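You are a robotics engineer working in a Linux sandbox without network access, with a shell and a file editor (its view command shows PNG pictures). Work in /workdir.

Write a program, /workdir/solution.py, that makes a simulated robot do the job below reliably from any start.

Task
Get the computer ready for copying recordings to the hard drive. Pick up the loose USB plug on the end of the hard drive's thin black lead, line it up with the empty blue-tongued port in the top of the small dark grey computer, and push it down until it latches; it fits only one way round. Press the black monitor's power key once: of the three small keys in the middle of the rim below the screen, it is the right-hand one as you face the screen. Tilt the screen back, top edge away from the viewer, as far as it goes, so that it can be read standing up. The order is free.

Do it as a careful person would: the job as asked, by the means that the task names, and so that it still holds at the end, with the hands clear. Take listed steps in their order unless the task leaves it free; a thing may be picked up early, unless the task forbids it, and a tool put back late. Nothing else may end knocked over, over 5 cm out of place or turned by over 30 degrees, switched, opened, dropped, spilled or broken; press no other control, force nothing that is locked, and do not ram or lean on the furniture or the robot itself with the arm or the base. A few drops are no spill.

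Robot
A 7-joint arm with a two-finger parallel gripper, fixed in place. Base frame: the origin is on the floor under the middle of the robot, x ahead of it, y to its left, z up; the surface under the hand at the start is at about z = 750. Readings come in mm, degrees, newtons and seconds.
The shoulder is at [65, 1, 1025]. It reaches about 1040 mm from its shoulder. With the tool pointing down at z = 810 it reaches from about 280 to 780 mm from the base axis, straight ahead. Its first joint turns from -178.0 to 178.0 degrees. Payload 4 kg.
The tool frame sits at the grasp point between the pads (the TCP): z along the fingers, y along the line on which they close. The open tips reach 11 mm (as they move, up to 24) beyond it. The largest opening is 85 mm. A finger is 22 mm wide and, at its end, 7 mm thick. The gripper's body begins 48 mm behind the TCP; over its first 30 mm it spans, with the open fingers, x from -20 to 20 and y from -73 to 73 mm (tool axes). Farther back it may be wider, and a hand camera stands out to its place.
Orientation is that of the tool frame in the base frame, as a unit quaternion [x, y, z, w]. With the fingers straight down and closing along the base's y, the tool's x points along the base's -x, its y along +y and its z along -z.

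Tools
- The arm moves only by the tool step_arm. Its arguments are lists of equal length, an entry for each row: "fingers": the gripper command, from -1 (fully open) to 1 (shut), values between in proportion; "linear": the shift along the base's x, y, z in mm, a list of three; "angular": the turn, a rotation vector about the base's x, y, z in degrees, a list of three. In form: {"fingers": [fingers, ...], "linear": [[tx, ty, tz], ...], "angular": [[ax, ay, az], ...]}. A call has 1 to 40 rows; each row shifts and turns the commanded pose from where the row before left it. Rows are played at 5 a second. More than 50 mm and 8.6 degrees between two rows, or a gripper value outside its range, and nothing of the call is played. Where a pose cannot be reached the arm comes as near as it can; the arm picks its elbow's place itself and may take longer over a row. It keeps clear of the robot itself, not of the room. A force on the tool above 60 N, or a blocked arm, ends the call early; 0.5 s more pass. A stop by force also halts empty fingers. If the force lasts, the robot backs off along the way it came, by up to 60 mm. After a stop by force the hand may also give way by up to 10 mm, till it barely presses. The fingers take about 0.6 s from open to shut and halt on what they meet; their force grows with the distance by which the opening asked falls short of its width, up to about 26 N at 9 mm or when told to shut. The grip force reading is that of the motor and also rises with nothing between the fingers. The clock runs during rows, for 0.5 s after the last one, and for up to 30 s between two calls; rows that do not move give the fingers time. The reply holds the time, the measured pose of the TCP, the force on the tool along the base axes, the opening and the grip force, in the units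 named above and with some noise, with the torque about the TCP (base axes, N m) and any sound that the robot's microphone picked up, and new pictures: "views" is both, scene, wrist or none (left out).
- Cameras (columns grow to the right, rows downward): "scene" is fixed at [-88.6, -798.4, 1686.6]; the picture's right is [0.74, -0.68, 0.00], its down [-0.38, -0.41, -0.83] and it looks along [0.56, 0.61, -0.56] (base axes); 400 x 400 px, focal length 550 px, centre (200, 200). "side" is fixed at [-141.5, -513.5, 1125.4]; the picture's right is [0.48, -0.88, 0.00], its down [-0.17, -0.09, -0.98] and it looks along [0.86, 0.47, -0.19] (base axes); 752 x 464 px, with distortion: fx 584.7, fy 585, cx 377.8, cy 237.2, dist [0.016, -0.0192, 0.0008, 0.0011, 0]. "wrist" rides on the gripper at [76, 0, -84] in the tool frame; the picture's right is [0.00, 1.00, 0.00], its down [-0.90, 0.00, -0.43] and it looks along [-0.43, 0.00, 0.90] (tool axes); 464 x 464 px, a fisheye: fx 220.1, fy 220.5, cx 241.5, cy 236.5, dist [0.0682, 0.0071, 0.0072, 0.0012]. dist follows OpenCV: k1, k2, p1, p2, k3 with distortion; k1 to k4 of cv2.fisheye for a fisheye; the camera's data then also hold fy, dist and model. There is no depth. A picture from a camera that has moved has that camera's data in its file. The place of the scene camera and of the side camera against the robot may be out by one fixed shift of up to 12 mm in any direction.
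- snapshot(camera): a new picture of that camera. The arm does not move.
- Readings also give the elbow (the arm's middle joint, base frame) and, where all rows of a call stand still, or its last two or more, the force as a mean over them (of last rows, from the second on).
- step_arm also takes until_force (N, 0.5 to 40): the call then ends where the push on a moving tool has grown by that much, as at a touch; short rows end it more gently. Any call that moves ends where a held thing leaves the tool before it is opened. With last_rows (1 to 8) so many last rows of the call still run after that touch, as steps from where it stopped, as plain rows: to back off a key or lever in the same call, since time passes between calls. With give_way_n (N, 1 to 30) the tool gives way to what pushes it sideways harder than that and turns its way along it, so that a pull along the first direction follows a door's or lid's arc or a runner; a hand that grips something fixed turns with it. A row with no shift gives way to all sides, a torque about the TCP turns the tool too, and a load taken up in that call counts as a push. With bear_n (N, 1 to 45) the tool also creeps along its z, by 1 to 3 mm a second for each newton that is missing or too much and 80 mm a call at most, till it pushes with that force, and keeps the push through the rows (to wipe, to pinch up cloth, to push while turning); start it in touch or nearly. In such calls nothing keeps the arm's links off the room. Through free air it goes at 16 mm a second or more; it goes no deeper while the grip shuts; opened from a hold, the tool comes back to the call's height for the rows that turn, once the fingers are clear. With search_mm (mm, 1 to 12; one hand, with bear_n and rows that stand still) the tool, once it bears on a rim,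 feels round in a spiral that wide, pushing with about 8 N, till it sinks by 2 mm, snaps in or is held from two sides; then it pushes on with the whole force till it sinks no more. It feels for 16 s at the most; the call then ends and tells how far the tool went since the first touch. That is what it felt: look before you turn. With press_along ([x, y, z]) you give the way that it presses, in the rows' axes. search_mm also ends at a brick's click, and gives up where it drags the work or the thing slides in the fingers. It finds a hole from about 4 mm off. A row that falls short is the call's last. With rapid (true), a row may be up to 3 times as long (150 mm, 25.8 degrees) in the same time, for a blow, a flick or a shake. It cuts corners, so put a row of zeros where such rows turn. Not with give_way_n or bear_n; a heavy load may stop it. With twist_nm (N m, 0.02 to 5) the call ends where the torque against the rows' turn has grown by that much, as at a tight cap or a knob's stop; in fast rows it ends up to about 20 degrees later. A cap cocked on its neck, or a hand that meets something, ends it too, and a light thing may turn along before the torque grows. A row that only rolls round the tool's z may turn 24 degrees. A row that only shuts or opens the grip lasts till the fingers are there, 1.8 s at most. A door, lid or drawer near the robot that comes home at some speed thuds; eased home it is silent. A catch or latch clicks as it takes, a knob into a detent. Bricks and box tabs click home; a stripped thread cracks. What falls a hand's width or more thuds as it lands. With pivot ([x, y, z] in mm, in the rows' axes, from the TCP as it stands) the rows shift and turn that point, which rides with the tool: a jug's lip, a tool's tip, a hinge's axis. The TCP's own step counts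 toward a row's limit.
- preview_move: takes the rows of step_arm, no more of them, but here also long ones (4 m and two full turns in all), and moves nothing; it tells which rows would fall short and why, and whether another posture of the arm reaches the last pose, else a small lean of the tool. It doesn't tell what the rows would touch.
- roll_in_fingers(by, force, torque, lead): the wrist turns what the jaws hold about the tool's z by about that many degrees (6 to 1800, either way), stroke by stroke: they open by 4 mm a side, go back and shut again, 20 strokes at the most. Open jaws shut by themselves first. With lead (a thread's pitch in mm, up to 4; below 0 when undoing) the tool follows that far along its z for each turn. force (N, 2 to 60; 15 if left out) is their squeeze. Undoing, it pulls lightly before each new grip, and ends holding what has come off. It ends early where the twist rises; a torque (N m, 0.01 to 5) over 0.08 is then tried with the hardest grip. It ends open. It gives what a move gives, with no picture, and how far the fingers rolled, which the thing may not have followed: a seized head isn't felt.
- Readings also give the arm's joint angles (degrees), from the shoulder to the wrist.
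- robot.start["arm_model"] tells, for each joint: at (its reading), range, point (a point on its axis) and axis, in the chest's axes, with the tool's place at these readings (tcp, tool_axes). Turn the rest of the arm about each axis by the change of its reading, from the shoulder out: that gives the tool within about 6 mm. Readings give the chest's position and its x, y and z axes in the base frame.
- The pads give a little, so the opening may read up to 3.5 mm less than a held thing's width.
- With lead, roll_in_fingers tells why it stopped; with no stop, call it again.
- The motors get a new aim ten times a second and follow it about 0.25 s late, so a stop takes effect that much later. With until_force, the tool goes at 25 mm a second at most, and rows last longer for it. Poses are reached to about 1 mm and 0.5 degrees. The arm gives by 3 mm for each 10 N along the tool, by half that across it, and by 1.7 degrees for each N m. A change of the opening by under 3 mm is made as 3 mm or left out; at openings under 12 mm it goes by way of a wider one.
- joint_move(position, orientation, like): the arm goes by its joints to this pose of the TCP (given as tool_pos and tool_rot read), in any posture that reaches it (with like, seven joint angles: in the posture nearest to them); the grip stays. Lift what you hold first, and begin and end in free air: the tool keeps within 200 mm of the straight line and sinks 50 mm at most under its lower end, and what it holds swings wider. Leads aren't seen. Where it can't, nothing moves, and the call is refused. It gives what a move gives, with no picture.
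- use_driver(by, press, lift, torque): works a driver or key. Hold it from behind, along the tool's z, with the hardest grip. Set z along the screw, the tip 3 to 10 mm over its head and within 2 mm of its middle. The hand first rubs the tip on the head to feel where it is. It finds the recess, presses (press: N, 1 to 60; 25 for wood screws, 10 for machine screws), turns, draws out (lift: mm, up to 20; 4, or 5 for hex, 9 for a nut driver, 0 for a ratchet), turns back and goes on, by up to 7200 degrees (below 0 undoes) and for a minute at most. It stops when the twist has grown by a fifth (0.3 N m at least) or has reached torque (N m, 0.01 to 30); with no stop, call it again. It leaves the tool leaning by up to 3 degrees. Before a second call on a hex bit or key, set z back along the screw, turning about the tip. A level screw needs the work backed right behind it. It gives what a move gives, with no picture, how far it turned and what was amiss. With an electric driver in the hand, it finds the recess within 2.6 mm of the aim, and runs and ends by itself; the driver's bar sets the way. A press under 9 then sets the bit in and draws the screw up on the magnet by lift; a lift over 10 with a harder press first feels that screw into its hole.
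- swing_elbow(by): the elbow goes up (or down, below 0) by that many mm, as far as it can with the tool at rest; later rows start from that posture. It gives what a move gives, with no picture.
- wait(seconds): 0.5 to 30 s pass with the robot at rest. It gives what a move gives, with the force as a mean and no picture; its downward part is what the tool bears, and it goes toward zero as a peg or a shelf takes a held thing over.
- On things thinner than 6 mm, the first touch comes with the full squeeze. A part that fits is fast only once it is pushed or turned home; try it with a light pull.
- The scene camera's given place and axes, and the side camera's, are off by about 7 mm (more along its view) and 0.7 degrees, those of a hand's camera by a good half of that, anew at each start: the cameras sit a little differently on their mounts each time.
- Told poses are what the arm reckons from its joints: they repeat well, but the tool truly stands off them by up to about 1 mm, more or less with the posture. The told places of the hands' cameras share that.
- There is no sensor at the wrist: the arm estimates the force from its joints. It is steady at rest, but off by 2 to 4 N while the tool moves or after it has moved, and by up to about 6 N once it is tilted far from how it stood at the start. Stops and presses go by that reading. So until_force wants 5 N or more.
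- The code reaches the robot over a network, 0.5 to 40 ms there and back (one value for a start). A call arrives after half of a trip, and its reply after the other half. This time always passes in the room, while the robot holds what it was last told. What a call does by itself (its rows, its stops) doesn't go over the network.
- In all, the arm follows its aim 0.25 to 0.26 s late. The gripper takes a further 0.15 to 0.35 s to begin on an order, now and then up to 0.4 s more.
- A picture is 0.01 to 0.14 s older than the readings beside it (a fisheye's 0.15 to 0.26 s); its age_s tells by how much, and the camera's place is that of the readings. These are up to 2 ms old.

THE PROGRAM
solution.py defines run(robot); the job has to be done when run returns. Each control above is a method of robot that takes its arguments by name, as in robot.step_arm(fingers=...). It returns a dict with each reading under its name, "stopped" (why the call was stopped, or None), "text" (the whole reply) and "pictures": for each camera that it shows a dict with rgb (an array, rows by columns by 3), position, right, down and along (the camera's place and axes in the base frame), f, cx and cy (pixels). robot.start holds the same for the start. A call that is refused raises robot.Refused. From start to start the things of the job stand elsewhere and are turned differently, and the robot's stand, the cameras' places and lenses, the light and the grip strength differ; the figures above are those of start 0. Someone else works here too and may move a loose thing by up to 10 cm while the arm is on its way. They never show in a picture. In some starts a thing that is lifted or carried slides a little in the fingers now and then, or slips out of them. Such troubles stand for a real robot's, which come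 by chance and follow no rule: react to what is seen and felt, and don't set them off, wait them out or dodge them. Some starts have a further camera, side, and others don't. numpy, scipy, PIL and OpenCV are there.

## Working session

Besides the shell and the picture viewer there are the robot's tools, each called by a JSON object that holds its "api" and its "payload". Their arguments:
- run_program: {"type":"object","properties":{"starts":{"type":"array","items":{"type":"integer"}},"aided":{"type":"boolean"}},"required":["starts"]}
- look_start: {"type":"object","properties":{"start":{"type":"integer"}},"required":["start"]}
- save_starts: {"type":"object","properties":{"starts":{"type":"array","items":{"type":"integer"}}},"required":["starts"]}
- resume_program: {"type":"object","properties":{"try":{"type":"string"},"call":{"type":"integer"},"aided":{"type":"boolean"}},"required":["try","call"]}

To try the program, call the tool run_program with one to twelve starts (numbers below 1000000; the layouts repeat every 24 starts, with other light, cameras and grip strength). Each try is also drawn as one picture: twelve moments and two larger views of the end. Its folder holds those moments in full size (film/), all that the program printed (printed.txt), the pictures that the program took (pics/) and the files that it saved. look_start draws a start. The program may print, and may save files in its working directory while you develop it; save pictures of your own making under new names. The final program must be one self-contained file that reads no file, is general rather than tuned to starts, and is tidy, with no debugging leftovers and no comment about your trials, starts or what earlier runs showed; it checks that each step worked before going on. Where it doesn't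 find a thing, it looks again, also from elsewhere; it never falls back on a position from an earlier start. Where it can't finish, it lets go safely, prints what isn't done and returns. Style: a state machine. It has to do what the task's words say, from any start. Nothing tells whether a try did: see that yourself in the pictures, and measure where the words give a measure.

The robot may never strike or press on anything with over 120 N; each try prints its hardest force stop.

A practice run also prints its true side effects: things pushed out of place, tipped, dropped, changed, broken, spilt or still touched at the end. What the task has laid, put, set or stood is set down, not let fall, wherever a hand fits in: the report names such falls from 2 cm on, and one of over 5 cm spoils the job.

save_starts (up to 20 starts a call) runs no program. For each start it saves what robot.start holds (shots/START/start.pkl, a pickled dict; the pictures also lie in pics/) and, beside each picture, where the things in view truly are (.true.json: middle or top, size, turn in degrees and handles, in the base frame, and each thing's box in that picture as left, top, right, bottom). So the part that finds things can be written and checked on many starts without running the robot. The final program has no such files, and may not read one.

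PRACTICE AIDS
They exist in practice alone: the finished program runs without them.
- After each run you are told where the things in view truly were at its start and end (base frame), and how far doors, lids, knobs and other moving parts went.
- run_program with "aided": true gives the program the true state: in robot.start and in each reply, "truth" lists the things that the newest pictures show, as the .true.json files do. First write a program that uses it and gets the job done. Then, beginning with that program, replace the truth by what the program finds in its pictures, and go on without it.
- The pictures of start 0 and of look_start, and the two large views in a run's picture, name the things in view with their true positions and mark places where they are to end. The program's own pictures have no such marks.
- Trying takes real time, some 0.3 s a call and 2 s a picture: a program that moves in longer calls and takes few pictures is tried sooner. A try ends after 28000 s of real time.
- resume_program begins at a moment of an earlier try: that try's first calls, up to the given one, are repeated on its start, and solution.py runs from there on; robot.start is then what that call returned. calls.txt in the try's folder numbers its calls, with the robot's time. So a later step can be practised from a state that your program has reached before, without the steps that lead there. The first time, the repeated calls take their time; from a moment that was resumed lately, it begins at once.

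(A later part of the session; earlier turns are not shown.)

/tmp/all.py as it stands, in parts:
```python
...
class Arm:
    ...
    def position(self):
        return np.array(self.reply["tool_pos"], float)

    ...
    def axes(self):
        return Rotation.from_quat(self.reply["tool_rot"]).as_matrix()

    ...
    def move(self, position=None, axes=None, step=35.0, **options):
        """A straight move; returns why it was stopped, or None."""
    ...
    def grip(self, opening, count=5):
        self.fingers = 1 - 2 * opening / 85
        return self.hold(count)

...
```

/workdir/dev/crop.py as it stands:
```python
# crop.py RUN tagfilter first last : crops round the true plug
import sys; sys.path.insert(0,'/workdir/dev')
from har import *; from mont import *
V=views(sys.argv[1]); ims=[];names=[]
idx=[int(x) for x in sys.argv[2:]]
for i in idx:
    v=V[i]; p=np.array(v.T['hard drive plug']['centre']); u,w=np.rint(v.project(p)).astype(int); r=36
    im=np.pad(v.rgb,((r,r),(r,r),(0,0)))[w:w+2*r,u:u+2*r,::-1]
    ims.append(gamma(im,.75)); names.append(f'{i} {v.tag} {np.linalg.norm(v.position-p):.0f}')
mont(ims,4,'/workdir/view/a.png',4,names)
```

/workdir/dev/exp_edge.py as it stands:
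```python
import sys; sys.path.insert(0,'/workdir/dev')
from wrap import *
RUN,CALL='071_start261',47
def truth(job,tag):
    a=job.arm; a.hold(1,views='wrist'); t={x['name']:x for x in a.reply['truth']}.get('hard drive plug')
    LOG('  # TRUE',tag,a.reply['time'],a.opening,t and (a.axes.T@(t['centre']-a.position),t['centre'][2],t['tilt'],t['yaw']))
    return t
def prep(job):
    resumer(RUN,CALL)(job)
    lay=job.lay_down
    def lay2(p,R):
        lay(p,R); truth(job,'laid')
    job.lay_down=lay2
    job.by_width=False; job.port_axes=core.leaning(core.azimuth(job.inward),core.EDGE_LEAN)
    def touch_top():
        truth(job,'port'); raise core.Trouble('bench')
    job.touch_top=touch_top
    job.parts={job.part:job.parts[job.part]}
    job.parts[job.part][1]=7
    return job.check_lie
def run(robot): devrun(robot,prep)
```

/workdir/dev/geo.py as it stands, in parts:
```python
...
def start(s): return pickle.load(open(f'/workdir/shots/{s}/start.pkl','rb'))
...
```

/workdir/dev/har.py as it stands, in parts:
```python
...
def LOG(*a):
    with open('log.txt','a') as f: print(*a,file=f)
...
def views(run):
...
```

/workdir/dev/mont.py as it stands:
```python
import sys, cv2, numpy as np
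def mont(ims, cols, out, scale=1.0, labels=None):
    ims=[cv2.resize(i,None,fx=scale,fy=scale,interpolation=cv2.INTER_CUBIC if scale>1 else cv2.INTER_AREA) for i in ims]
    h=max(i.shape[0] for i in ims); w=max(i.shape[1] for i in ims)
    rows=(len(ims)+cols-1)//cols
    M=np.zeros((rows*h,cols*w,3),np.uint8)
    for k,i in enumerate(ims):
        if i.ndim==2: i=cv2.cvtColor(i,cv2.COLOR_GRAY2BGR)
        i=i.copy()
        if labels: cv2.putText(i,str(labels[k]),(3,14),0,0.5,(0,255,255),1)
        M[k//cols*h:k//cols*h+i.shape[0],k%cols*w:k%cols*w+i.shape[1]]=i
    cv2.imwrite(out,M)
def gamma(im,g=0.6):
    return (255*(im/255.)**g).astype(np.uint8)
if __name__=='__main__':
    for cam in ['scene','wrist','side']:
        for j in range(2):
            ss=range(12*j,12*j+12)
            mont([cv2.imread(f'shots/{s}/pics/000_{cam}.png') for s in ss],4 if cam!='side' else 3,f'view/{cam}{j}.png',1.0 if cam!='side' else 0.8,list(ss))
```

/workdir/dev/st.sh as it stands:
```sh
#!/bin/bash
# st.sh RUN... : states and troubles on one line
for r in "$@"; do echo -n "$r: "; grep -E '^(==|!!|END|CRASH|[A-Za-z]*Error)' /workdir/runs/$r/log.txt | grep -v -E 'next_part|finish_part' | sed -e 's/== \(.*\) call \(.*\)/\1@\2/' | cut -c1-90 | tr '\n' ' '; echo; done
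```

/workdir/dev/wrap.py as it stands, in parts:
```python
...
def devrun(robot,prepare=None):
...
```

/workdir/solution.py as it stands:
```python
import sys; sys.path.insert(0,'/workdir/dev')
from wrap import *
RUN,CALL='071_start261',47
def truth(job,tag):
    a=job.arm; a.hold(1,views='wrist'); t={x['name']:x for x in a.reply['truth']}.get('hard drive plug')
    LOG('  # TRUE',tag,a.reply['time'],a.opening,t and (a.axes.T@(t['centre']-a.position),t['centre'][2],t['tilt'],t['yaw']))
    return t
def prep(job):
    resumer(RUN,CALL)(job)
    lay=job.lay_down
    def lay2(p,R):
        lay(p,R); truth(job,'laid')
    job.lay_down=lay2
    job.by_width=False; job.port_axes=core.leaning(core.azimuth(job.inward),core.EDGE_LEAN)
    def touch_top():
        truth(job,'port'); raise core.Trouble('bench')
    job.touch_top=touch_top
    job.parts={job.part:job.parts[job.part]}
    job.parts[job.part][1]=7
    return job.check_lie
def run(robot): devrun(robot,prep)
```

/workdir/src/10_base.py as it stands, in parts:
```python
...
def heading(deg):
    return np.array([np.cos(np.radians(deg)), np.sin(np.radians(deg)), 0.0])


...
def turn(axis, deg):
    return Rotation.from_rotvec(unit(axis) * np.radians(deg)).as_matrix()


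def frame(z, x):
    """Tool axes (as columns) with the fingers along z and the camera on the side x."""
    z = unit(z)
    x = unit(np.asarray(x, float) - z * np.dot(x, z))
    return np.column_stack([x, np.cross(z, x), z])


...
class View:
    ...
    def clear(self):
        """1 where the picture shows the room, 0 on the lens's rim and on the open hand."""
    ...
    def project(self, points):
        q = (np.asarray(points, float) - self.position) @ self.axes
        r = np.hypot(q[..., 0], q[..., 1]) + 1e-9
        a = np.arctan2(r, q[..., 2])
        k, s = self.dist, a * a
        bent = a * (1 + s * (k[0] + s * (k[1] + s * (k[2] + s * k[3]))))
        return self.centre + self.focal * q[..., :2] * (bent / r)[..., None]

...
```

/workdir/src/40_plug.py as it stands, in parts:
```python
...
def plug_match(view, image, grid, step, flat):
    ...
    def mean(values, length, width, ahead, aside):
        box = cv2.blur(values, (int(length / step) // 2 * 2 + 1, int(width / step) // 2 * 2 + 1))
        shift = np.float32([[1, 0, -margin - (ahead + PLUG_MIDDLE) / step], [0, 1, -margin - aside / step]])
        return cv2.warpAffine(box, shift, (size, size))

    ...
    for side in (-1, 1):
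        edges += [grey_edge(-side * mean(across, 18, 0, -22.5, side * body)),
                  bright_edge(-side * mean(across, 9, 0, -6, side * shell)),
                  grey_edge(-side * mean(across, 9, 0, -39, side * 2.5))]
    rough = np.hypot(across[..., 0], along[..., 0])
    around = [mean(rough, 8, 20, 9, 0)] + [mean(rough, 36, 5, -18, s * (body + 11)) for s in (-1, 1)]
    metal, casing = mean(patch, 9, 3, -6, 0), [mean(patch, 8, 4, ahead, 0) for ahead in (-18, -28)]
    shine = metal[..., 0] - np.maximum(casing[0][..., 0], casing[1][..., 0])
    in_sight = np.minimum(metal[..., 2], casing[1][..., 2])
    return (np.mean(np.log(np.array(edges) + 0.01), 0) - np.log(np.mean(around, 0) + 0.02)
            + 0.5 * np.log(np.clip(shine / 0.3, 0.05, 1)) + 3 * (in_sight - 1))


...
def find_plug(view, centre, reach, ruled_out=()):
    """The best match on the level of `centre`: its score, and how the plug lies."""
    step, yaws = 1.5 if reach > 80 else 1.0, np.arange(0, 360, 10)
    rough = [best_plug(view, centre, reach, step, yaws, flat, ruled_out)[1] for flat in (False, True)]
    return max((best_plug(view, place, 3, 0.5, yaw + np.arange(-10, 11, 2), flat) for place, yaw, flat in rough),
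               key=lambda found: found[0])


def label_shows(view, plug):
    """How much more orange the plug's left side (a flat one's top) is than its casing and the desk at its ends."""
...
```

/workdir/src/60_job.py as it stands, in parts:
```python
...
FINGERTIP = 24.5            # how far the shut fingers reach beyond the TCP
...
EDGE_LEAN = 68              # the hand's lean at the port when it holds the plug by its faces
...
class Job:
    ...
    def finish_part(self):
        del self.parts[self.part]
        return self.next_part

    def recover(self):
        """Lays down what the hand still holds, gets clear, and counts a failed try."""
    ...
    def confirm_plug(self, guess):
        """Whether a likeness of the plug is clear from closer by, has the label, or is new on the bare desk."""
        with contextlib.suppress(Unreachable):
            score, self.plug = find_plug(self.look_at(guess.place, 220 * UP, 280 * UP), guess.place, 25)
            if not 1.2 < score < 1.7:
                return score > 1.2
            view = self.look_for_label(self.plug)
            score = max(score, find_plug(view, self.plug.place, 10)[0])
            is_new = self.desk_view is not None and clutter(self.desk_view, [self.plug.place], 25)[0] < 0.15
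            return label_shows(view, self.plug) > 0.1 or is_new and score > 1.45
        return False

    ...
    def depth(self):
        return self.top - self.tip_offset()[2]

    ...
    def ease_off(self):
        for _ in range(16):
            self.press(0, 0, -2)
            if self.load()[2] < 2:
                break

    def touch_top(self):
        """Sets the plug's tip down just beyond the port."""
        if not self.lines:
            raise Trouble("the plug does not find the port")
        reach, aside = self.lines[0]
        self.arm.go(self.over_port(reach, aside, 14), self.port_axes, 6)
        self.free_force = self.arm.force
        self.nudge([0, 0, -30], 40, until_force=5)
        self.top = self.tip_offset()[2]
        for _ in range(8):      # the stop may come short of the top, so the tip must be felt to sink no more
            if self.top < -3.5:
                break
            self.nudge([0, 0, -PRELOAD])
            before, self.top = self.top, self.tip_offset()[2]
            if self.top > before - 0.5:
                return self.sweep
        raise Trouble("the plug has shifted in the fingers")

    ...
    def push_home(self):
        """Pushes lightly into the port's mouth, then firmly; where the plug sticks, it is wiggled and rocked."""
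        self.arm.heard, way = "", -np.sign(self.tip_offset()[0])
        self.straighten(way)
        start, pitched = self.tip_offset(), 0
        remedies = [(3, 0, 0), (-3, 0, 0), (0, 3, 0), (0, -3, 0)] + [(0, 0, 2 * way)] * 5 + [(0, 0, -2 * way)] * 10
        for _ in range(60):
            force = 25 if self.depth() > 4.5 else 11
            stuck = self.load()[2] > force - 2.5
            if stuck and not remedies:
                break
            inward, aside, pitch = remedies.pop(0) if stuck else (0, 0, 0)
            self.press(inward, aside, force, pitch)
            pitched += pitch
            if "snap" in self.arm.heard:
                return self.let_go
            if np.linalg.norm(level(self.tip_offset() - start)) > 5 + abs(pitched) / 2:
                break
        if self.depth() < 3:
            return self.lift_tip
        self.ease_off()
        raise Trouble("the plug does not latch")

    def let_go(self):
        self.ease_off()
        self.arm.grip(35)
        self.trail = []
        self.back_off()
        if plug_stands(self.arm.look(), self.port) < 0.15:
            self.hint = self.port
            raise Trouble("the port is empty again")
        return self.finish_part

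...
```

{"api": "resume_program", "payload": {"try": "071_start261", "call": 47, "aided": true}}

```text
start 261: the program ran to its end; ended at 1163 s after 411 calls; force stops 0; side effects: none; picture: runs/078_start261/film.png
truly, at the start (base frame, mm): hard drive plug middle [442.0, -209.0, 757.0], turned 33.0 degrees; small computer middle [905.0, 158.0, 815.0], turned -95.0 degrees; monitor screen middle [636.0, -384.0, 962.0], turned to 0.0 degrees (shut -15.0, open 4.0); hard drive lead middle [540.0, -77.0, 753.0]; spruce ukulele e string tuning peg middle [548.0, 289.0, 765.0], turned to 0.0 degrees (shut 0.0, open 360.0); external hard drive middle [690.0, -75.0, 758.0], turned -90.0 degrees; spruce ukulele a string tuning peg middle [548.0, 323.0, 774.0], turned to 0.0 degrees (shut 0.0, open 360.0)
truly, at the end (base frame, mm): hard drive plug middle [523.0, 154.0, 762.0], turned 61.0 degrees; small computer middle [905.0, 158.0, 815.0], turned -95.0 degrees; monitor screen middle [636.0, -384.0, 962.0], turned to 0.0 degrees (shut -15.0, open 4.0)
truly, parts that move: monitor screen turns from -15 (shut) to 4 (open) degrees: 0 at the start, 0 to 0 on the way, 0 at the end; spruce ukulele e string tuning peg turns from 0 (shut) to 360 (open) degrees: 0 at the start, 0 to 0 on the way, 0 at the end; spruce ukulele a string tuning peg turns from 0 (shut) to 360 (open) degrees: 0 at the start, 0 to 0 on the way, 0 at the end; spruce ukulele c string tuning peg turns from 0 (shut) to 360 (open) degrees: -0 at the start, -0 to -0 on the way, -0 at the end; spruce ukulele g string tuning peg turns from 0 (shut) to 360 (open) degrees: -0 at the start, -0 to -0 on the way, -0 at the end; capo lever turns from 0 (shut) to -24 (open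) degrees: 0 at the start, 0 to 0 on the way, 0 at the end; computer power button slides from 0 (shut) to 2 (open) mm: -0 at the start, -0 to -0 on the way, -0 at the end; tuner display turns from -150 (shut) to 150 (open) degrees: -0 at the start, -0 to -0 on the way, -0 at the end
touch_top bench
seek_plug the plug is not in sight
seek_plug the plug is not in sight
seek_plug the plug is not in sight
seek_plug the plug is not in sight
seek_plug the plug is not in sight
seek_plug the plug is not in sight
END ['the plug is not latched in its port']
```

```bash
cd /workdir && grep -E 'TRUE|!!' runs/078_start261/log.txt | grep -v bench | sed 's/array//; s/  # TRUE //'; awk '/ o [0-9.]+ [0-9.]+ q/{for(i=1;i<=NF;i++) if($i=="o"){o=$(i+1);g=$(i+2)}; if(o>5&&o<19&&g<30) print $1,$3,o,g}' runs/078_start261/log.txt; dev/st.sh 078_start261
```

```text
port 146.3 8.0 (([-1.7,  1. , 21.8]), 928.0, 9, 175.0)
laid 177.7 85.2 (([-32.7, -24.2, 101.2]), 762.0, 64, 61.0)
!! seek_plug the plug is not in sight
!! seek_plug the plug is not in sight
!! seek_plug the plug is not in sight
!! seek_plug the plug is not in sight
!! seek_plug the plug is not in sight
!! seek_plug the plug is not in sight
078_start261: check_lie@0 view_plug@2 grip_faces@5 bring_plug@9 touch_top@16 !! touch_top bench recover@17 find_port@36 seek_plug@36 !! seek_plug the plug is not in sight recover@81 find_port@85 seek_plug@85 !! seek_plug the plug is not in sight recover@154 find_port@158 seek_plug@158 !! seek_plug the plug is not in sight recover@214 find_port@218 seek_plug@218 !! seek_plug the plug is not in sight recover@280 find_port@284 seek_plug@284 !! seek_plug the plug is not in sight recover@340 find_port@344 seek_plug@344 !! seek_plug the plug is not in sight recover@405 withdraw@409 END ['the plug is not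 latched in its port'] 
```

```bash
cd /workdir && cut -c1-130 runs/078_start261/log.txt | grep -v 'drive\|find_port' | sed 's/ q \[[^]]*\]//' | sed -n '5,62p'; python3 dev/crop.py 078_start261 3 4 5 6
```

```text
  # label_shows 0.19
== view_plug call 2
3 joint 115.2 [439.9, 165.3, 861.5] F [0.6, 0.4, -0.1] o 85.2 0.0   
4 joint 117.9 [503.0, 218.5, 834.7] F [1.1, -0.7, -0.5] o 85.2 0.1   
5 step_ 119.0 [502.8, 218.3, 834.5] F [1.3, -0.6, -0.5] o 85.2 0.0   PIC
  # plug [498.0, 141.0, 758.0] [750.0, 765.0] in tool [77.3 -0.3 76.6]
  # find_plug 1.6 [497.4 142.1 750. ] 86 edge
== grip_faces call 5
6 step_ 121.5 [502.8, 218.4, 834.6] F [1.2, -0.6, -0.5] o 35.6 0.1   
7 step_ 123.1 [496.1, 119.4, 806.0] F [-0.5, -0.7, 1.4] o 35.6 0.1   
8 step_ 125.0 [496.2, 130.9, 778.1] F [-0.3, -0.5, 1.4] o 35.6 0.1   
9 step_ 127.0 [495.9, 131.1, 777.9] F [-0.7, -0.7, 1.2] o 8.0 35.2   
== bring_plug call 9
10 step_ 128.9 [495.6, 130.4, 857.8] F [0.4, -1.0, 1.5] o 8.0 34.3   
11 step_ 133.0 [491.9, 87.7, 909.6] F [1.1, 0.3, -0.1] o 8.0 34.7   
12 step_ 136.8 [765.8, 135.9, 1029.6] F [-0.5, 0.1, 1.2] o 8.0 35.1   
13 step_ 137.9 [765.4, 135.8, 1029.9] F [-0.6, 0.0, 1.3] o 8.0 34.1   PIC
  # plug [780.0, 138.0, 1014.0] [990.0, 1038.0] in tool [-1.9  0.4 21.6]
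14 joint 141.1 [770.1, 268.1, 1000.9] F [0.4, -1.9, 1.8] o 8.0 34.8   
15 joint 144.1 [766.4, 196.8, 963.0] F [0.7, -0.7, 1.5] o 8.0 34.6   
16 step_ 145.6 [816.0, 191.5, 937.9] F [0.5, -1.2, 1.3] o 8.0 35.0   
== touch_top call 16
17 step_ 146.3 [815.6, 191.7, 937.7] F [0.5, -1.0, 1.3] o 8.0 34.5   PIC
  # TRUE port 146.3 8.0 (array([-1.7,  1. , 21.8]), 928.0, 9, 175.0)
!! touch_top bench
== recover call 17
18 step_ 147.9 [815.5, 191.9, 967.8] F [1.1, -1.5, 2.1] o 8.0 34.9   
19 joint 152.1 [765.6, 135.2, 1030.4] F [1.5, -1.3, 0.4] o 8.0 34.0   
20 step_ 152.8 [766.5, 134.5, 1029.1] F [0.1, -1.2, 2.6] o 8.0 34.7   
21 step_ 156.5 [492.2, 86.2, 909.0] F [1.4, 0.5, 1.1] o 8.0 34.5   
22 step_ 160.7 [496.2, 131.5, 857.0] F [1.3, 0.0, 1.8] o 8.0 35.1   
23 step_ 162.8 [498.3, 147.5, 813.5] F [1.5, -0.8, 0.0] o 8.0 34.8   
24 step_ 165.6 [497.2, 147.9, 790.3] F [1.1, -0.4, 0.8] o 8.0 34.9 stopped in row 11: the force o
25 step_ 167.3 [497.8, 144.5, 784.6] F [-0.9, -4.7, 13.8] o 8.0 34.9   
26 step_ 169.0 [498.1, 142.8, 778.0] F [-0.4, -7.0, 13.1] o 8.0 34.5   
27 step_ 171.5 [498.4, 143.0, 777.9] F [1.1, -0.6, -1.1] o 24.0 0.0   
28 step_ 173.0 [499.0, 169.5, 822.8] F [2.3, -0.7, -2.5] o 24.0 0.0   
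29 step_ 173.8 [499.8, 164.7, 828.2] F [0.5, -0.5, -1.1] o 24.0 0.0   
30 step_ 174.7 [500.2, 165.0, 868.2] F [0.8, 0.1, -1.2] o 24.0 0.1   
31 step_ 177.0 [500.3, 165.1, 868.1] F [0.6, 0.0, -1.1] o 85.2 0.1   
32 step_ 177.7 [500.3, 165.0, 868.1] F [0.7, 0.0, -1.2] o 85.2 0.1   PIC
  # TRUE laid 177.7 85.2 (array([-32.7, -24.2, 101.2]), 762.0, 64, 61.0)
33 step_ 179.3 [500.3, 165.0, 868.1] F [0.8, 0.0, -1.1] o 85.2 0.0   
34 step_ 180.8 [502.4, 186.3, 919.1] F [2.1, 0.0, -1.6] o 85.2 0.1   
35 step_ 181.7 [502.1, 186.5, 958.6] F [1.6, -0.6, -0.8] o 85.2 0.1   
36 step_ 183.2 [502.1, 186.6, 958.7] F [1.7, -0.8, -0.4] o 85.2 0.1   
== next_part call 36
== seek_plug call 36
37 joint 186.7 [493.5, 139.2, 910.4] F [0.0, 0.0, -0.2] o 85.2 0.0   
38 joint 190.1 [450.2, 132.8, 913.5] F [-0.5, -1.0, 1.3] o 85.2 0.1   
39 step_ 191.3 [450.1, 132.8, 913.0] F [-0.1, -0.9, 1.0] o 85.2 0.0   PIC
  # plug [523.0, 154.0, 762.0] [748.0, 776.0] in tool [ 12.    0.7 168.6]
  # find_plug 1.2 [563.3 299.  750. ] 194 flat
40 joint 194.8 [526.0, 279.5, 864.5] F [0.7, -1.5, 0.7] o 85.2 0.0   
41 step_ 195.9 [525.8, 279.2, 864.7] F [0.7, -1.5, 0.6] o 85.2 0.0   PIC
  # plug [523.0, 154.0, 762.0] [748.0, 776.0] in tool [-92.2 109.5  75.7]
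  # find_plug 1.01 [551.2 310.2 750. ] 108 flat
  # find_plug 1.17 [708.1  44.7 750. ] 16 edge
```

View /workdir/view/a.png

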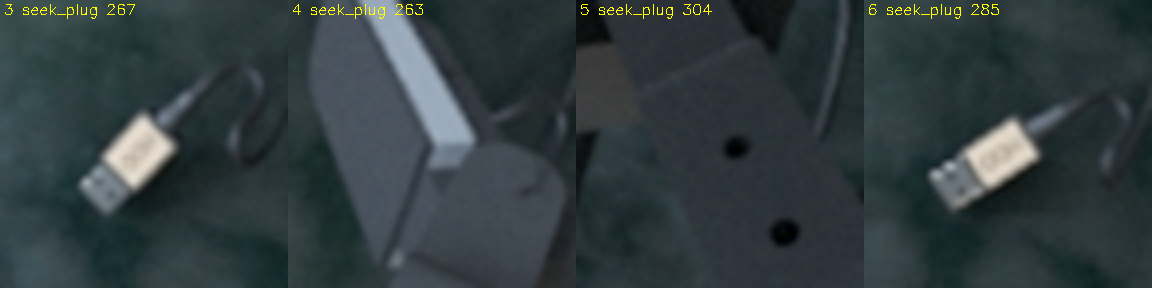

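```bash
cd /workdir
ls -d runs/0[4-7]* | wc -l; cat runs/0[4-7]*/printed.txt | grep -v END | sed 's/^\([a-z_]*\):/\1/' | cut -c1-70 | sort | uniq -c | sort -rn | head -20; grep -l 'slipped out' runs/*/printed.txt runs/*/log.txt; sed -n 1,40p src/30_tops.py; grep -l INJECTED runs/*/log.txt
```

```text
86
     51 seek_plug the plug is not in sight
      8 check_lie there is no room to look
      6 bed_plug the plug does not sit square in the fingers
      4 touch_top the plug has shifted in the fingers
      4 shift_plug dropped
      4 check_lie the plug does not stay the right way up
      4 bring_plug dropped
      4 CRASH
      3 survey the monitor is not in sight
      3 push_screen the screen's stop was not felt
      3 push_home the plug does not latch
      2 shift_plug the plug is not where it was seen
      2 check_screen the monitor is not in sight
      1 touch_top bench
      1 solution.py:6: RuntimeWarning: invalid value encountered in arccos
      1 shift_plug a pose is out of reach
      1 press_key the lamp has not changed
      1 find_key the monitor is not in sight
      1 exp the plug is not in sight
      1 exp stopped in row 4: the force on the tool passed its limit at 60 N (


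# ---------------------------------------------------------------- finding the monitor and the computer

MONITOR_TOP, MONITOR_SIZE = DESK + 365, (21.0, 446.0)
COMPUTER_TOP, COMPUTER_SIZE = DESK + 130, (161.0, 210.0)


def tones(view):
    """Log brightness, and how much redder than green, of each pixel."""
    rgb = np.log(view.rgb.astype(np.float32) + 12)
    return np.dstack([rgb.mean(2), blur(rgb[..., 0] - rgb[..., 1], 0.7)])


def edge_field(views, grid):
    """Edges that the views agree on in a level patch, as (cos, sin) of twice their normal's angle."""
    total, seen = 0, 0.7
    for view in views:
        patch = blur(view.sample(blur(tones(view), 0.8), grid), 0.7) * [1, 2]
        clear = view.sample(view.clear(), grid)
        down, across = np.gradient(patch, axis=(0, 1))
        doubled = ((across + 1j * down) ** 2).sum(2)
        total, seen = total + clear * doubled / (np.abs(doubled) + 0.03 ** 2), seen + clear
    return np.dstack([(total / seen).real, (total / seen).imag]).astype(np.float32)


def spun(image, yaw):
    """A square patch resampled so that its columns run along `yaw`."""
    middle = (len(image) - 1) / 2
    return cv2.warpAffine(image, cv2.getRotationMatrix2D((middle, middle), float(yaw), 1), image.shape[:2])


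def shifted(image, right, down):
    """At each pixel, the value that lies so far from it."""
    return cv2.warpAffine(image, np.float32([[1, 0, -right], [0, 1, -down]]), image.shape[::-1])


def find_top(views, centre, reach, size, yaws, step=3.0):
    """The clearest level rectangle of a size within `reach` of `centre`: its score, middle and yaw."""
    half = reach + np.hypot(*size) / 2
runs/045_start5/log.txt
runs/046_start5/log.txt
runs/048_start5/log.txt
```

```bash
cd /workdir && for r in $(grep -l 'not in sight\|dropped\|right way up' runs/0[4-7]*/printed.txt); do echo "$(dirname $r | cut -c6-): $(cat $r | cut -c1-60 | uniq -c | tr -s ' ' | tr '\n' ';' | cut -c1-260)"; done; ls runs | awk -F_ '{print $1}' | uniq -c | awk '$1>1{printf "%s:%s ",$2,$1}'
```

```text
040_start12:  1 check_screen the monitor is not in sight; 1 survey the monitor is not in sight; 1 check_screen the monitor is not in sight; 1 END ['the screen is not tilted back'];
043_start20:  8 seek_plug the plug is not in sight; 1 END ['the plug is not latched in its port'];
043_start22:  2 seek_plug the plug is not in sight; 1 END [];
043_start5:  1 push_home the plug does not latch; 7 seek_plug the plug is not in sight; 1 END ['the plug is not latched in its port'];
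045_start5:  2 shift_plug dropped; 8 check_lie there is no room to look; 1 END ['the plug is not latched in its port'];
046_start5:  2 shift_plug dropped; 1 check_lie the plug does not stay the right way up; 3 bring_plug dropped; 4 seek_plug the plug is not in sight; 1 END ['the plug is not latched in its port'];
047_start5:  1 seek_plug the plug is not in sight; 1 shift_plug the plug is not where it was seen; 2 seek_plug the plug is not in sight; 1 END ['the plug is not latched in its port'];
048_start5:  1 bring_plug dropped; 3 seek_plug the plug is not in sight; 1 END ['the plug is not latched in its port'];
050_start44:  1 touch_top the plug has shifted in the fingers; 2 seek_plug the plug is not in sight; 1 shift_plug the plug is not where it was seen; 4 seek_plug the plug is not in sight; 1 press_key the lamp has not changed; 1 END ['the plug is not latched in its port'];
052_start30:  1 exp stopped in row 4: the force on the tool passed its limit; 1 find_key the monitor is not in sight; 1 CRASH;
058_start44:  3 check_lie the plug does not stay the right way up; 1 END ['the plug is not latched in its port'];
059_start44:  1 exp the plug is not in sight; 1 shift_plug a pose is out of reach; 5 seek_plug the plug is not in sight; 1 END ['the plug is not latched in its port'];
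061_start221:  1 survey: the monitor is not in sight;
062_start221:  1 survey the monitor is not in sight; 1 END [];
071_start261:  1 touch_top the plug has shifted in the fingers; 7 seek_plug the plug is not in sight; 1 END ['the plug is not latched in its port'];
078_start261:  1 touch_top bench; 6 seek_plug the plug is not in sight; 1 END ['the plug is not latched in its port'];
004:3 005:3 008:2 011:2 012:2 013:2 022:2 030:12 033:10 040:4 043:8 049:2 050:12 060:2 061:12 062:3 071:12 
```

```bash
cd /workdir && cat dev/core.py; cat > dev/t40.py <<'E'
import sys; sys.path.insert(0,'/workdir/dev')
from har import *; import core
np.set_printoptions(precision=1,suppress=True)
for run,idx in [(a.split(':')[0],a.split(':')[1]) for a in sys.argv[1:]]:
    V=views(run)
    for i in map(int,idx.split(',')):
        v=V[i]; t=v.T['hard drive plug']; c=np.array(t['centre'])*[1,1,0]+[0,0,750]
        s,p=core.find_plug(v,c,20)
        print(run,i,v.tag,round(np.linalg.norm(v.position-c)),t['centre'],t['tilt'],t['yaw'],t['foot_top_z'],'->',round(float(s),2),(p.place-c)[:2],p.yaw,p.flat,'label',round(float(core.label_shows(v,p)),2))
E
python3 - <<'E'
import sys; sys.path.insert(0,'dev')
from har import *; import core
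from mont import *
ims=[];names=[]
for run in '043_start5 046_start5 047_start5 048_start5 050_start44 058_start44 059_start44 078_start261'.split():
    try: V=views(run)
    except Exception as e: print(run,e); continue
    best={}
    for i,v in enumerate(V):
        t=v.T.get('hard drive plug')
        if not t or t['centre'][2]>800: continue
        p=np.array(t['centre']); u,w=np.rint(v.project(p)).astype(int)
        if not (0<u<464 and 0<w<464) or v.clear()[w,u]<1: continue
        k=tuple(np.round(p/6)); d=np.linalg.norm(v.position-p)
        if k not in best or d<best[k][0]: best[k]=(d,i,u,w,t)
    for k,(d,i,u,w,t) in list(best.items())[-2:]:
        r=30; v=V[i]; ims.append(gamma(np.pad(v.rgb,((r,r),(r,r),(0,0)))[w:w+2*r,u:u+2*r,::-1],.75)); names.append(f'{run[:3]}:{i} {d:.0f} t{t.get("tilt")}')
        print(run,i,t['centre'],t.get('tilt'),t['foot_top_z'])
mont(ims,6,'/workdir/view/a.png',3,names)
E
```

```text
"""Loads the pieces in src/ as one namespace (dev only)."""
import glob as _g
for _f in sorted(_g.glob('/workdir/src/*.py')): exec(compile(open(_f).read(),_f,'exec'))
043_start5 11 [501.0, 135.0, 758.0] 90 [750.0, 766.0]
043_start5 58 [492.0, 109.0, 758.0] 90 [750.0, 766.0]
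046_start5 32 [457.0, 86.0, 758.0] 90 [750.0, 765.0]
046_start5 39 [461.0, 80.0, 758.0] 90 [750.0, 767.0]
047_start5 30 [496.0, 138.0, 759.0] 89 [750.0, 768.0]
047_start5 33 [487.0, 139.0, 759.0] 87 [749.0, 768.0]
048_start5 5 [487.0, 139.0, 759.0] 87 [749.0, 768.0]
048_start5 11 [759.0, 6.0, 758.0] 89 [750.0, 766.0]
050_start44 60 [470.0, 246.0, 756.0] 90 [750.0, 763.0]
050_start44 77 [473.0, 240.0, 754.0] 90 [750.0, 759.0]
058_start44 18 [456.0, 242.0, 756.0] 90 [750.0, 761.0]
058_start44 24 [460.0, 242.0, 755.0] 90 [750.0, 761.0]
059_start44 34 [413.0, -72.0, 760.0] 84 [749.0, 770.0]
059_start44 116 [417.0, -67.0, 755.0] 87 [749.0, 761.0]
078_start261 1 [498.0, 141.0, 758.0] 90 [750.0, 765.0]
078_start261 114 [523.0, 154.0, 762.0] 64 [748.0, 776.0]
```

View /workdir/view/a.png

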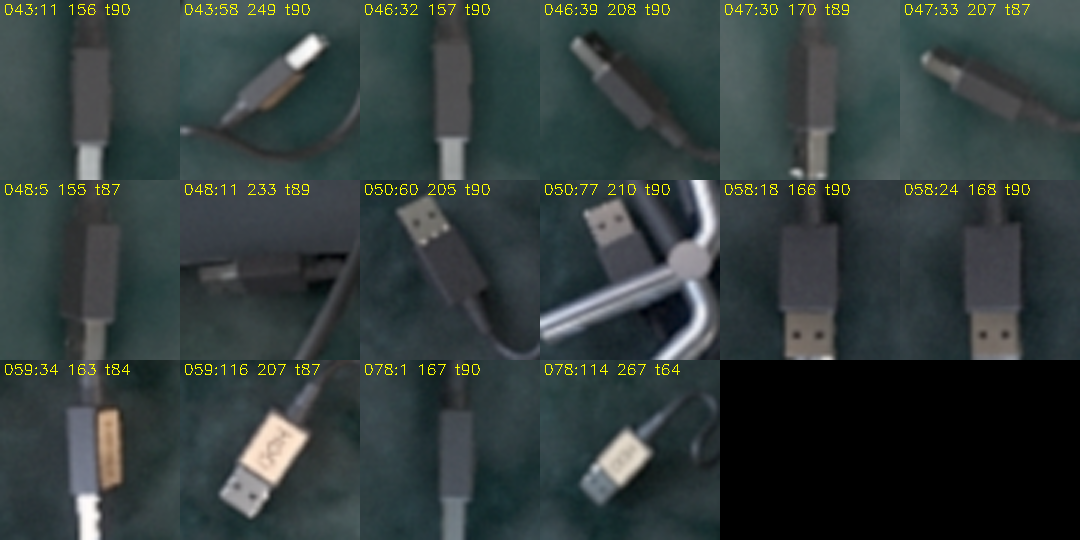

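```bash
cd /workdir && python3 dev/t40.py 059_start44:116 078_start261:3,6,114 && cp src/40_plug.py /tmp/40_old.py && python3 - <<'E'
p='/workdir/src/40_plug.py'; s=open(p).read()
s=s.replace('''    in_sight = np.minimum(''','''    if flat:        # with its label on top, the casing is warmer than the metal and brighter than the lead
        label = np.minimum(*casing)
        shine = np.maximum(shine, np.minimum(3 * (label - metal)[..., 1], (label - mean(patch, 6, 2, -39, 0))[..., 0]))
    in_sight = np.minimum(''')
open(p,'w').write(s)
E
python3 dev/t40.py 059_start44:116 078_start261:3,6,114
cat > dev/t41.py <<'E'
# false matches: best score away from the true plug in seek views
import sys,glob; sys.path.insert(0,'/workdir/dev')
from har import *; import core
from multiprocessing import Pool
np.set_printoptions(precision=0,suppress=True)
old={}; exec(open('/tmp/40_old.py').read(),vars(core),old)
new=core.plug_match
def f(a):
    run,i=a; v=views(run)[i]; t=np.array(v.T['hard drive plug']['centre'])*[1,1,0]+[0,0,750]
    d=v.axes[:,2]; c=v.position+d*(750-v.position[2])/d[2]; out=[]
    for m in (old['plug_match'],new):
        core.plug_match=m
        s,p=core.find_plug(v,c,190,[t]); out.append((round(float(s),2),p.place[:2],p.flat))
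    st=core.find_plug(v,t,10)[0]
    return run,i,round(float(st),2),out
jobs=[]
for r in sorted(glob.glob('/workdir/runs/071_*')+glob.glob('/workdir/runs/050_*')):
    r=r.split('/')[-1]; ii=[i for i,v in enumerate(views(r)) if v.tag=='seek_plug']
    jobs+=[(r,i) for i in ii[:1]]
jobs+=[('078_start261',i) for i in range(5,25,2)]
with Pool(8) as P:
    R=P.map(f,jobs)
print('true',[r[2] for r in R]); print('old',[r[3][0][0] for r in R]); print('new',[r[3][1][0] for r in R])
E
nproc; time OMP_NUM_THREADS=1 python3 dev/t41.py
```

```text
059_start44 116 seek_plug 212 [417.0, -67.0, 755.0] 87 43.0 [749.0, 761.0] -> 0.42 [-7.8  8.5] 310 True label 0.06
078_start261 3 seek_plug 279 [523.0, 154.0, 762.0] 64 61.0 [748.0, 776.0] -> 0.37 [-13.5   8.1] 336 True label 0.02
078_start261 6 seek_plug 296 [523.0, 154.0, 762.0] 64 61.0 [748.0, 776.0] -> 0.34 [-14.4   7.1] 334 True label 0.03
078_start261 114 seek_plug 279 [523.0, 154.0, 762.0] 64 61.0 [748.0, 776.0] -> 0.3 [-13.9   8.4] 318 True label 0.02
059_start44 116 seek_plug 212 [417.0, -67.0, 755.0] 87 43.0 [749.0, 761.0] -> 1.87 [-0.   0.1] 134 True label 0.2
078_start261 3 seek_plug 279 [523.0, 154.0, 762.0] 64 61.0 [748.0, 776.0] -> 1.64 [-1.5  2.5] 154 True label 0.19
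078_start261 6 seek_plug 296 [523.0, 154.0, 762.0] 64 61.0 [748.0, 776.0] -> 1.68 [-2.9  1.1] 152 True label 0.17
078_start261 114 seek_plug 279 [523.0, 154.0, 762.0] 64 61.0 [748.0, 776.0] -> 1.62 [-1.7  2.1] 154 True label 0.2
2
true [1.61, 1.75, 2.0, 1.5, 1.97, 1.91, 1.49, 1.88, 1.74, 1.54, 1.81, 1.65, 2.01, 1.61, 2.04, 1.33, 1.52, 1.54, 1.69, 1.82, 1.58, 1.74, 1.54, 1.3, -3.11, 1.39, -2.44, -2.86, 1.19, -3.03, 1.01, -2.3, -5.19, -3.08]
old [1.11, 1.41, 1.24, 1.29, 1.34, 0.91, 1.2, 1.55, 1.15, 0.82, 1.07, 1.18, 1.36, 0.95, 1.23, 0.9, 0.98, 1.17, 1.09, 0.94, 1.1, 1.18, 1.23, 0.94, 1.04, 1.12, 1.21, 1.24, 0.72, 0.9, 1.12, 1.54, 0.91, 1.04]
new [1.11, 1.41, 1.24, 1.29, 1.34, 0.91, 1.2, 1.55, 1.15, 0.82, 1.07, 1.18, 1.36, 1.0, 1.23, 1.07, 1.15, 1.17, 1.23, 1.07, 1.1, 1.18, 1.23, 1.16, 1.04, 1.12, 1.21, 1.24, 0.72, 0.9, 1.51, 1.54, 0.91, 1.04]
real	1m17.957s
user	2m16.137s
sys	0m9.729s
```

```bash
cd /workdir && python3 - <<'E'
p='/workdir/src/60_job.py'; s=open(p).read()
old='''            return label_shows(view, self.plug) > 0.1 or is_new and score > 1.45
'''
new='''            has_label = label_shows(view, self.plug) > 0.1
            return has_label and not self.plug.flat or (has_label or is_new) and score > 1.45
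'''
assert old in s
open(p,'w').write(s.replace(old,new))
E
sed "s/RUN,CALL='071_start261',47/RUN,CALL='078_start261',36/; s/resumer(RUN,CALL)/resumer(RUN,CALL,'071_start261')/; s/return job.check_lie/return job.seek_plug/; s/\[1\]=7/[1]=4/" dev/exp_edge.py > solution.py
```

```text
(no output)
```

{"api": "resume_program", "payload": {"try": "078_start261", "call": 83, "aided": true}}

```text
start 261: the program ran to its end; ended at 696 s after 253 calls; force stops 0; side effects: none; picture: runs/079_start261/film.png
truly, at the start (base frame, mm): hard drive plug middle [442.0, -209.0, 757.0], turned 33.0 degrees; small computer middle [905.0, 158.0, 815.0], turned -95.0 degrees; monitor screen middle [636.0, -384.0, 962.0], turned to 0.0 degrees (shut -15.0, open 4.0); hard drive lead middle [540.0, -77.0, 753.0]; spruce ukulele e string tuning peg middle [548.0, 289.0, 765.0], turned to 0.0 degrees (shut 0.0, open 360.0); external hard drive middle [690.0, -75.0, 758.0], turned -90.0 degrees; spruce ukulele a string tuning peg middle [548.0, 323.0, 774.0], turned to 0.0 degrees (shut 0.0, open 360.0)
truly, at the end (base frame, mm): hard drive plug middle [505.0, 154.0, 757.0], turned 117.0 degrees; small computer middle [905.0, 158.0, 815.0], turned -95.0 degrees; monitor screen middle [636.0, -384.0, 962.0], turned to 0.0 degrees (shut -15.0, open 4.0)
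truly, parts that move: monitor screen turns from -15 (shut) to 4 (open) degrees: 0 at the start, 0 to 0 on the way, 0 at the end; spruce ukulele e string tuning peg turns from 0 (shut) to 360 (open) degrees: 0 at the start, 0 to 0 on the way, 0 at the end; spruce ukulele a string tuning peg turns from 0 (shut) to 360 (open) degrees: 0 at the start, 0 to 0 on the way, 0 at the end; spruce ukulele c string tuning peg turns from 0 (shut) to 360 (open) degrees: -0 at the start, -0 to -0 on the way, -0 at the end; spruce ukulele g string tuning peg turns from 0 (shut) to 360 (open) degrees: -0 at the start, -0 to -0 on the way, -0 at the end; capo lever turns from 0 (shut) to -24 (open) degrees: 0 at the start, 0 to 0 on the way, 0 at the end; spruce ukulele c string slides from 0 (shut) to 3 (open) mm: 0 at the start, 0 to 0 on the way, 0 at the end; spruce ukulele g string slides from 0 (shut) to 3 (open) mm: 0 at the start, 0 to 0 on the way, 0 at the end
check_lie the plug does not stay the right way up
check_lie the plug does not stay the right way up
check_lie the plug does not stay the right way up
seek_plug the plug is not in sight
END ['the plug is not latched in its port']
```

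```bash
cd /workdir && grep -E 'TRUE|!!' runs/079_start261/log.txt | grep -v bench | sed 's/array//; s/  # TRUE //'; dev/st.sh 079_start261
```

```text
laid 229.2 85.2 (([-29.1, -10.3, 109. ]), 758.0, 90, 114.0)
laid 269.2 85.2 (([-30.1,  -8.9, 109.4]), 758.0, 90, 115.0)
!! check_lie the plug does not stay the right way up
laid 323.0 85.2 (([-30.9,  -9.8, 108.8]), 758.0, 90, 114.0)
laid 359.4 85.2 (([-28.4,  -8.3, 107.1]), 758.0, 90, 115.0)
laid 397.7 85.2 (([-31.9,  -9.8, 108.2]), 757.0, 90, 113.0)
!! check_lie the plug does not stay the right way up
laid 452.1 85.2 (([-29.9,  -8.7, 107.9]), 758.0, 90, 115.0)
laid 488.9 85.2 (([-30.8,  -9.6, 110.2]), 758.0, 90, 116.0)
laid 523.5 85.2 (([-30.8, -11.5, 109.4]), 757.0, 90, 117.0)
!! check_lie the plug does not stay the right way up
!! seek_plug the plug is not in sight
079_start261: seek_plug@0 choose_spot@7 check_lie@7 shift_plug@7 check_lie@24 shift_plug@24 check_lie@46 !! check_lie the plug does not stay the right way up recover@46 find_port@50 seek_plug@50 choose_spot@57 check_lie@57 shift_plug@57 check_lie@76 shift_plug@76 check_lie@95 shift_plug@95 check_lie@115 !! check_lie the plug does not stay the right way up recover@115 find_port@119 seek_plug@119 choose_spot@126 check_lie@126 shift_plug@126 check_lie@143 shift_plug@143 check_lie@163 shift_plug@163 check_lie@182 !! check_lie the plug does not stay the right way up recover@182 find_port@186 seek_plug@186 !! seek_plug the plug is not in sight recover@247 withdraw@251 END ['the plug is not latched in its port'] 
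```

```bash
cd /workdir && python3 - <<'E'
import sys; sys.path.insert(0,'dev')
from har import *; import core
from mont import *
V=views('079_start261'); ims=[];names=[]
for i in [2,3,4,5,7,8,12,13]:
    v=V[i]; t=v.T['hard drive plug']; p=np.array(t['centre']); u,w=np.rint(v.project(p)).astype(int); r=90
    ims.append(gamma(np.pad(v.rgb,((r,r),(r,r),(0,0)))[w:w+2*r,u:u+2*r,::-1],.7)); names.append(f'{i} {v.tag} {t["foot_top_z"][1]}')
mont(ims,4,'/workdir/view/a.png',1.6,names)
E
grep -E '^==|find_plug|label' runs/079_start261/log.txt | head -32 | sed 's/  # //; s/find_plug/f/; s/750\. *//' | tr '\n' ';'; echo; grep -A12 'seek_plug call 186' runs/079_start261/log.txt | grep '#'
```

```text
== seek_plug call 0;f 1.54 [523.3 169.1 ] 204 edge;f 1.51 [525.1 169.8 ] 204 edge;f 1.49 [526.9 167.8 ] 202 edge;label_shows 0.07;== choose_spot call 7;== check_lie call 7;== shift_plug call 7;f 1.65 [525.  169.7 ] 206 edge;f 1.5 [503.  151.7 ] 208 edge;== check_lie call 24;== shift_plug call 24;f 1.55 [503.5 153.9 ] 208 edge;f 1.51 [503.1 150.6 ] 208 edge;== check_lie call 46;== recover call 46;== next_part call 50;== find_port call 50;== seek_plug call 50;f 1.46 [502.1 152.3 ] 208 edge;f 1.49 [502.5 152.6 ] 208 edge;f 1.44 [505.1 150.  ] 204 edge;label_shows 0.04;== choose_spot call 57;== check_lie call 57;== shift_plug call 57;f 1.6 [502.9 152.8 ] 208 edge;f 1.47 [502.1 151.6 ] 208 edge;== check_lie call 76;== shift_plug call 76;f 1.52 [502.4 153.3 ] 208 edge;f 1.56 [501.5 151.4 ] 208 edge;
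  # plug [505.0, 154.0, 757.0] [750.0, 765.0] in tool [ -6.4 -11.1 166.6]
  # drive [730.0, -23.0, 758.0] -150.0
  # find_plug 1.4 [502.8 155.  750. ] 210 edge
  # plug [505.0, 154.0, 757.0] [750.0, 765.0] in tool [  4.5   1.2 116.9]
  # drive [730.0, -23.0, 758.0] -150.0
  # find_plug 1.41 [503.9 155.1 750. ] 210 edge
```

View /workdir/view/a.png

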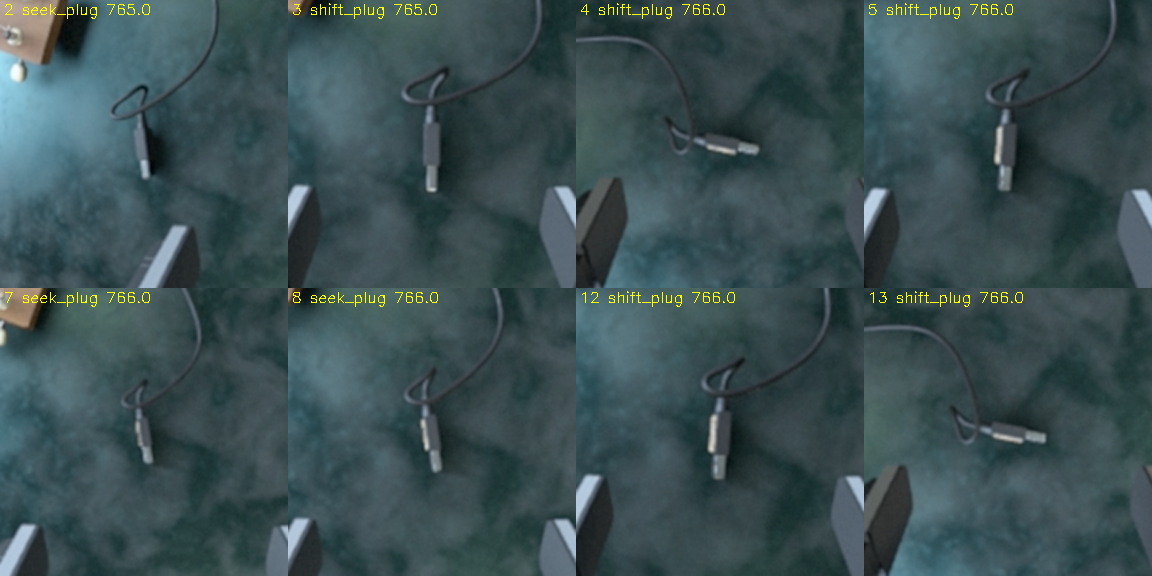

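```bash
cd /workdir
python3 - <<'E'
p='/workdir/src/60_job.py'; s=open(p).read()
def rep(a,b):
    global s
    assert s.count(a)==1,a
    s=s.replace(a,b)
rep("if self.top < -3.5:","if self.top < (-3.5 if self.by_width else -8):")
rep('''            if stuck and not remedies:
                break
''','''            finger = self.arm.position + self.arm.axes @ [-11, 0, FINGERTIP]
            if stuck and 4.5 < self.depth() < 16 and finger[2] < COMPUTER_TOP + 1.5:
                return self.grip_higher
            if stuck and not remedies:
                break
''')
rep('''    def let_go(self):''','''    def grip_higher(self):
        """Takes a new hold on a plug that stands in the port, but has slid too deep into the fingers to go home."""
        arm = self.arm
        self.ease_off()
        arm.grip(arm.opening + 6)
        arm.go(arm.position + 6 * UP, step=3)
        arm.grip(0)
        self.tip = self.tip - arm.axes.T @ (6 * UP)
        return self.push_home

    def let_go(self):''')
open(p,'w').write(s)
E
cat > dev/exp_misgrip.py <<'E'
import sys; sys.path.insert(0,'/workdir/dev')
from wrap import *
from core import *
CASES={0:(6,0),1:(0,20),4:(0,-20),5:(3,12),6:(-4,0),7:(0,32),8:(3,-30)}
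def prep(job):
    c=[t for t in job.robot.start['truth'] if t['name']=='small computer'][0]['centre']
    import geo
    lay=min(range(24),key=lambda k:np.linalg.norm(np.subtract(geo.truth(k)['small computer']['centre'],c)))
    slide,pitch=CASES[lay]; LOG('!! CASE',lay,slide,pitch)
    def grip_faces():
        self=job
        arm, place, ahead = self.arm, self.plug.place, heading(self.plug.yaw)
        nom = turn(heading(self.plug.yaw + 90), EDGE_LEAN - 90) @ frame(-UP, -ahead)
        npos = place - 12.4 * ahead + 1.2 * UP - nom @ [11, 0, FINGERTIP]
        axes = turn(heading(self.plug.yaw + 90), pitch) @ nom
        position = npos + nom@[0,0,21] - axes@[0,0,21] + slide*ahead
        position[2] += max(0, DESK+1.2-min((position+axes@[s,0,FINGERTIP])[2] for s in(-11,11)))
        arm.grip(35); arm.go(position - 30 * axes[:, 2], axes); arm.move(position, axes, 5, until_force=10); arm.grip(0)
        self.tip = nom.T @ (place + PLUG_MIDDLE * ahead + PLUG_WIDTH / 2 * UP - npos) * [1, 0, 1]
        return self.bring_plug
    job.grip_faces=grip_faces
    job.recover=lambda: None; job.finish_part=lambda: None
    job.recover.__name__='stop'; job.finish_part.__name__='done'
    return job.next_part
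def run(robot): devrun(robot,prep)
E
cp dev/exp_misgrip.py solution.py; python3 -c "
import sys; sys.path.insert(0,'dev'); import geo
for k in (0,1,4,5,6,7,8): print(k,geo.truth(k)['small computer']['centre'],geo.truth(k)['small computer']['yaw'])"; cat dev/nd.sh dev/ins.sh
```

```text
0 [878.0, 175.0, 815.0] 172.0
1 [895.0, 124.0, 815.0] -179.0
4 [896.0, 142.0, 815.0] 166.0
5 [851.0, 60.0, 815.0] 178.0
6 [901.0, 42.0, 815.0] -174.0
7 [850.0, 46.0, 815.0] 180.0
8 [893.0, 99.0, 815.0] -175.0
#!/bin/bash
grep "==\|nudge\|TRUE\|!!\|plug_stands" /workdir/runs/$1/log.txt | sed 's/  # nudge//' | tr -s ' ' | sed 's/\[ /[/g' | tr '\n' ';' | cut -c1-${2:-3000}; echo
#!/bin/bash
# ins.sh RUN.. : insertion summary
for r in "$@"; do L=/workdir/runs/$r/log.txt
echo -n "$r: sweeps $(grep -c '== sweep' $L) drop $(grep -B1 '== push_home' $L | grep nudge | sed 's/.*nudge \(\[[^]]*\]\).*/\1/' | tr -s ' ' | tr '\n' ' ') pushes $(sed -n '/== push_home/,/== let_go/p' $L | grep -c nudge) last $(grep -B1 '== let_go' $L | grep nudge | sed 's/.*nudge //' | tr -s ' ') L $(grep '# label' $L | awk '{printf "%s ",$3}') port $(grep '# find_port' $L | tail -1 | awk '{print $3}') $(grep -o "heard: click.*'" $L | tr '\n' ' ') $(grep '!!' $L | cut -c1-60 | tr '\n' ' ')"; echo; done
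```

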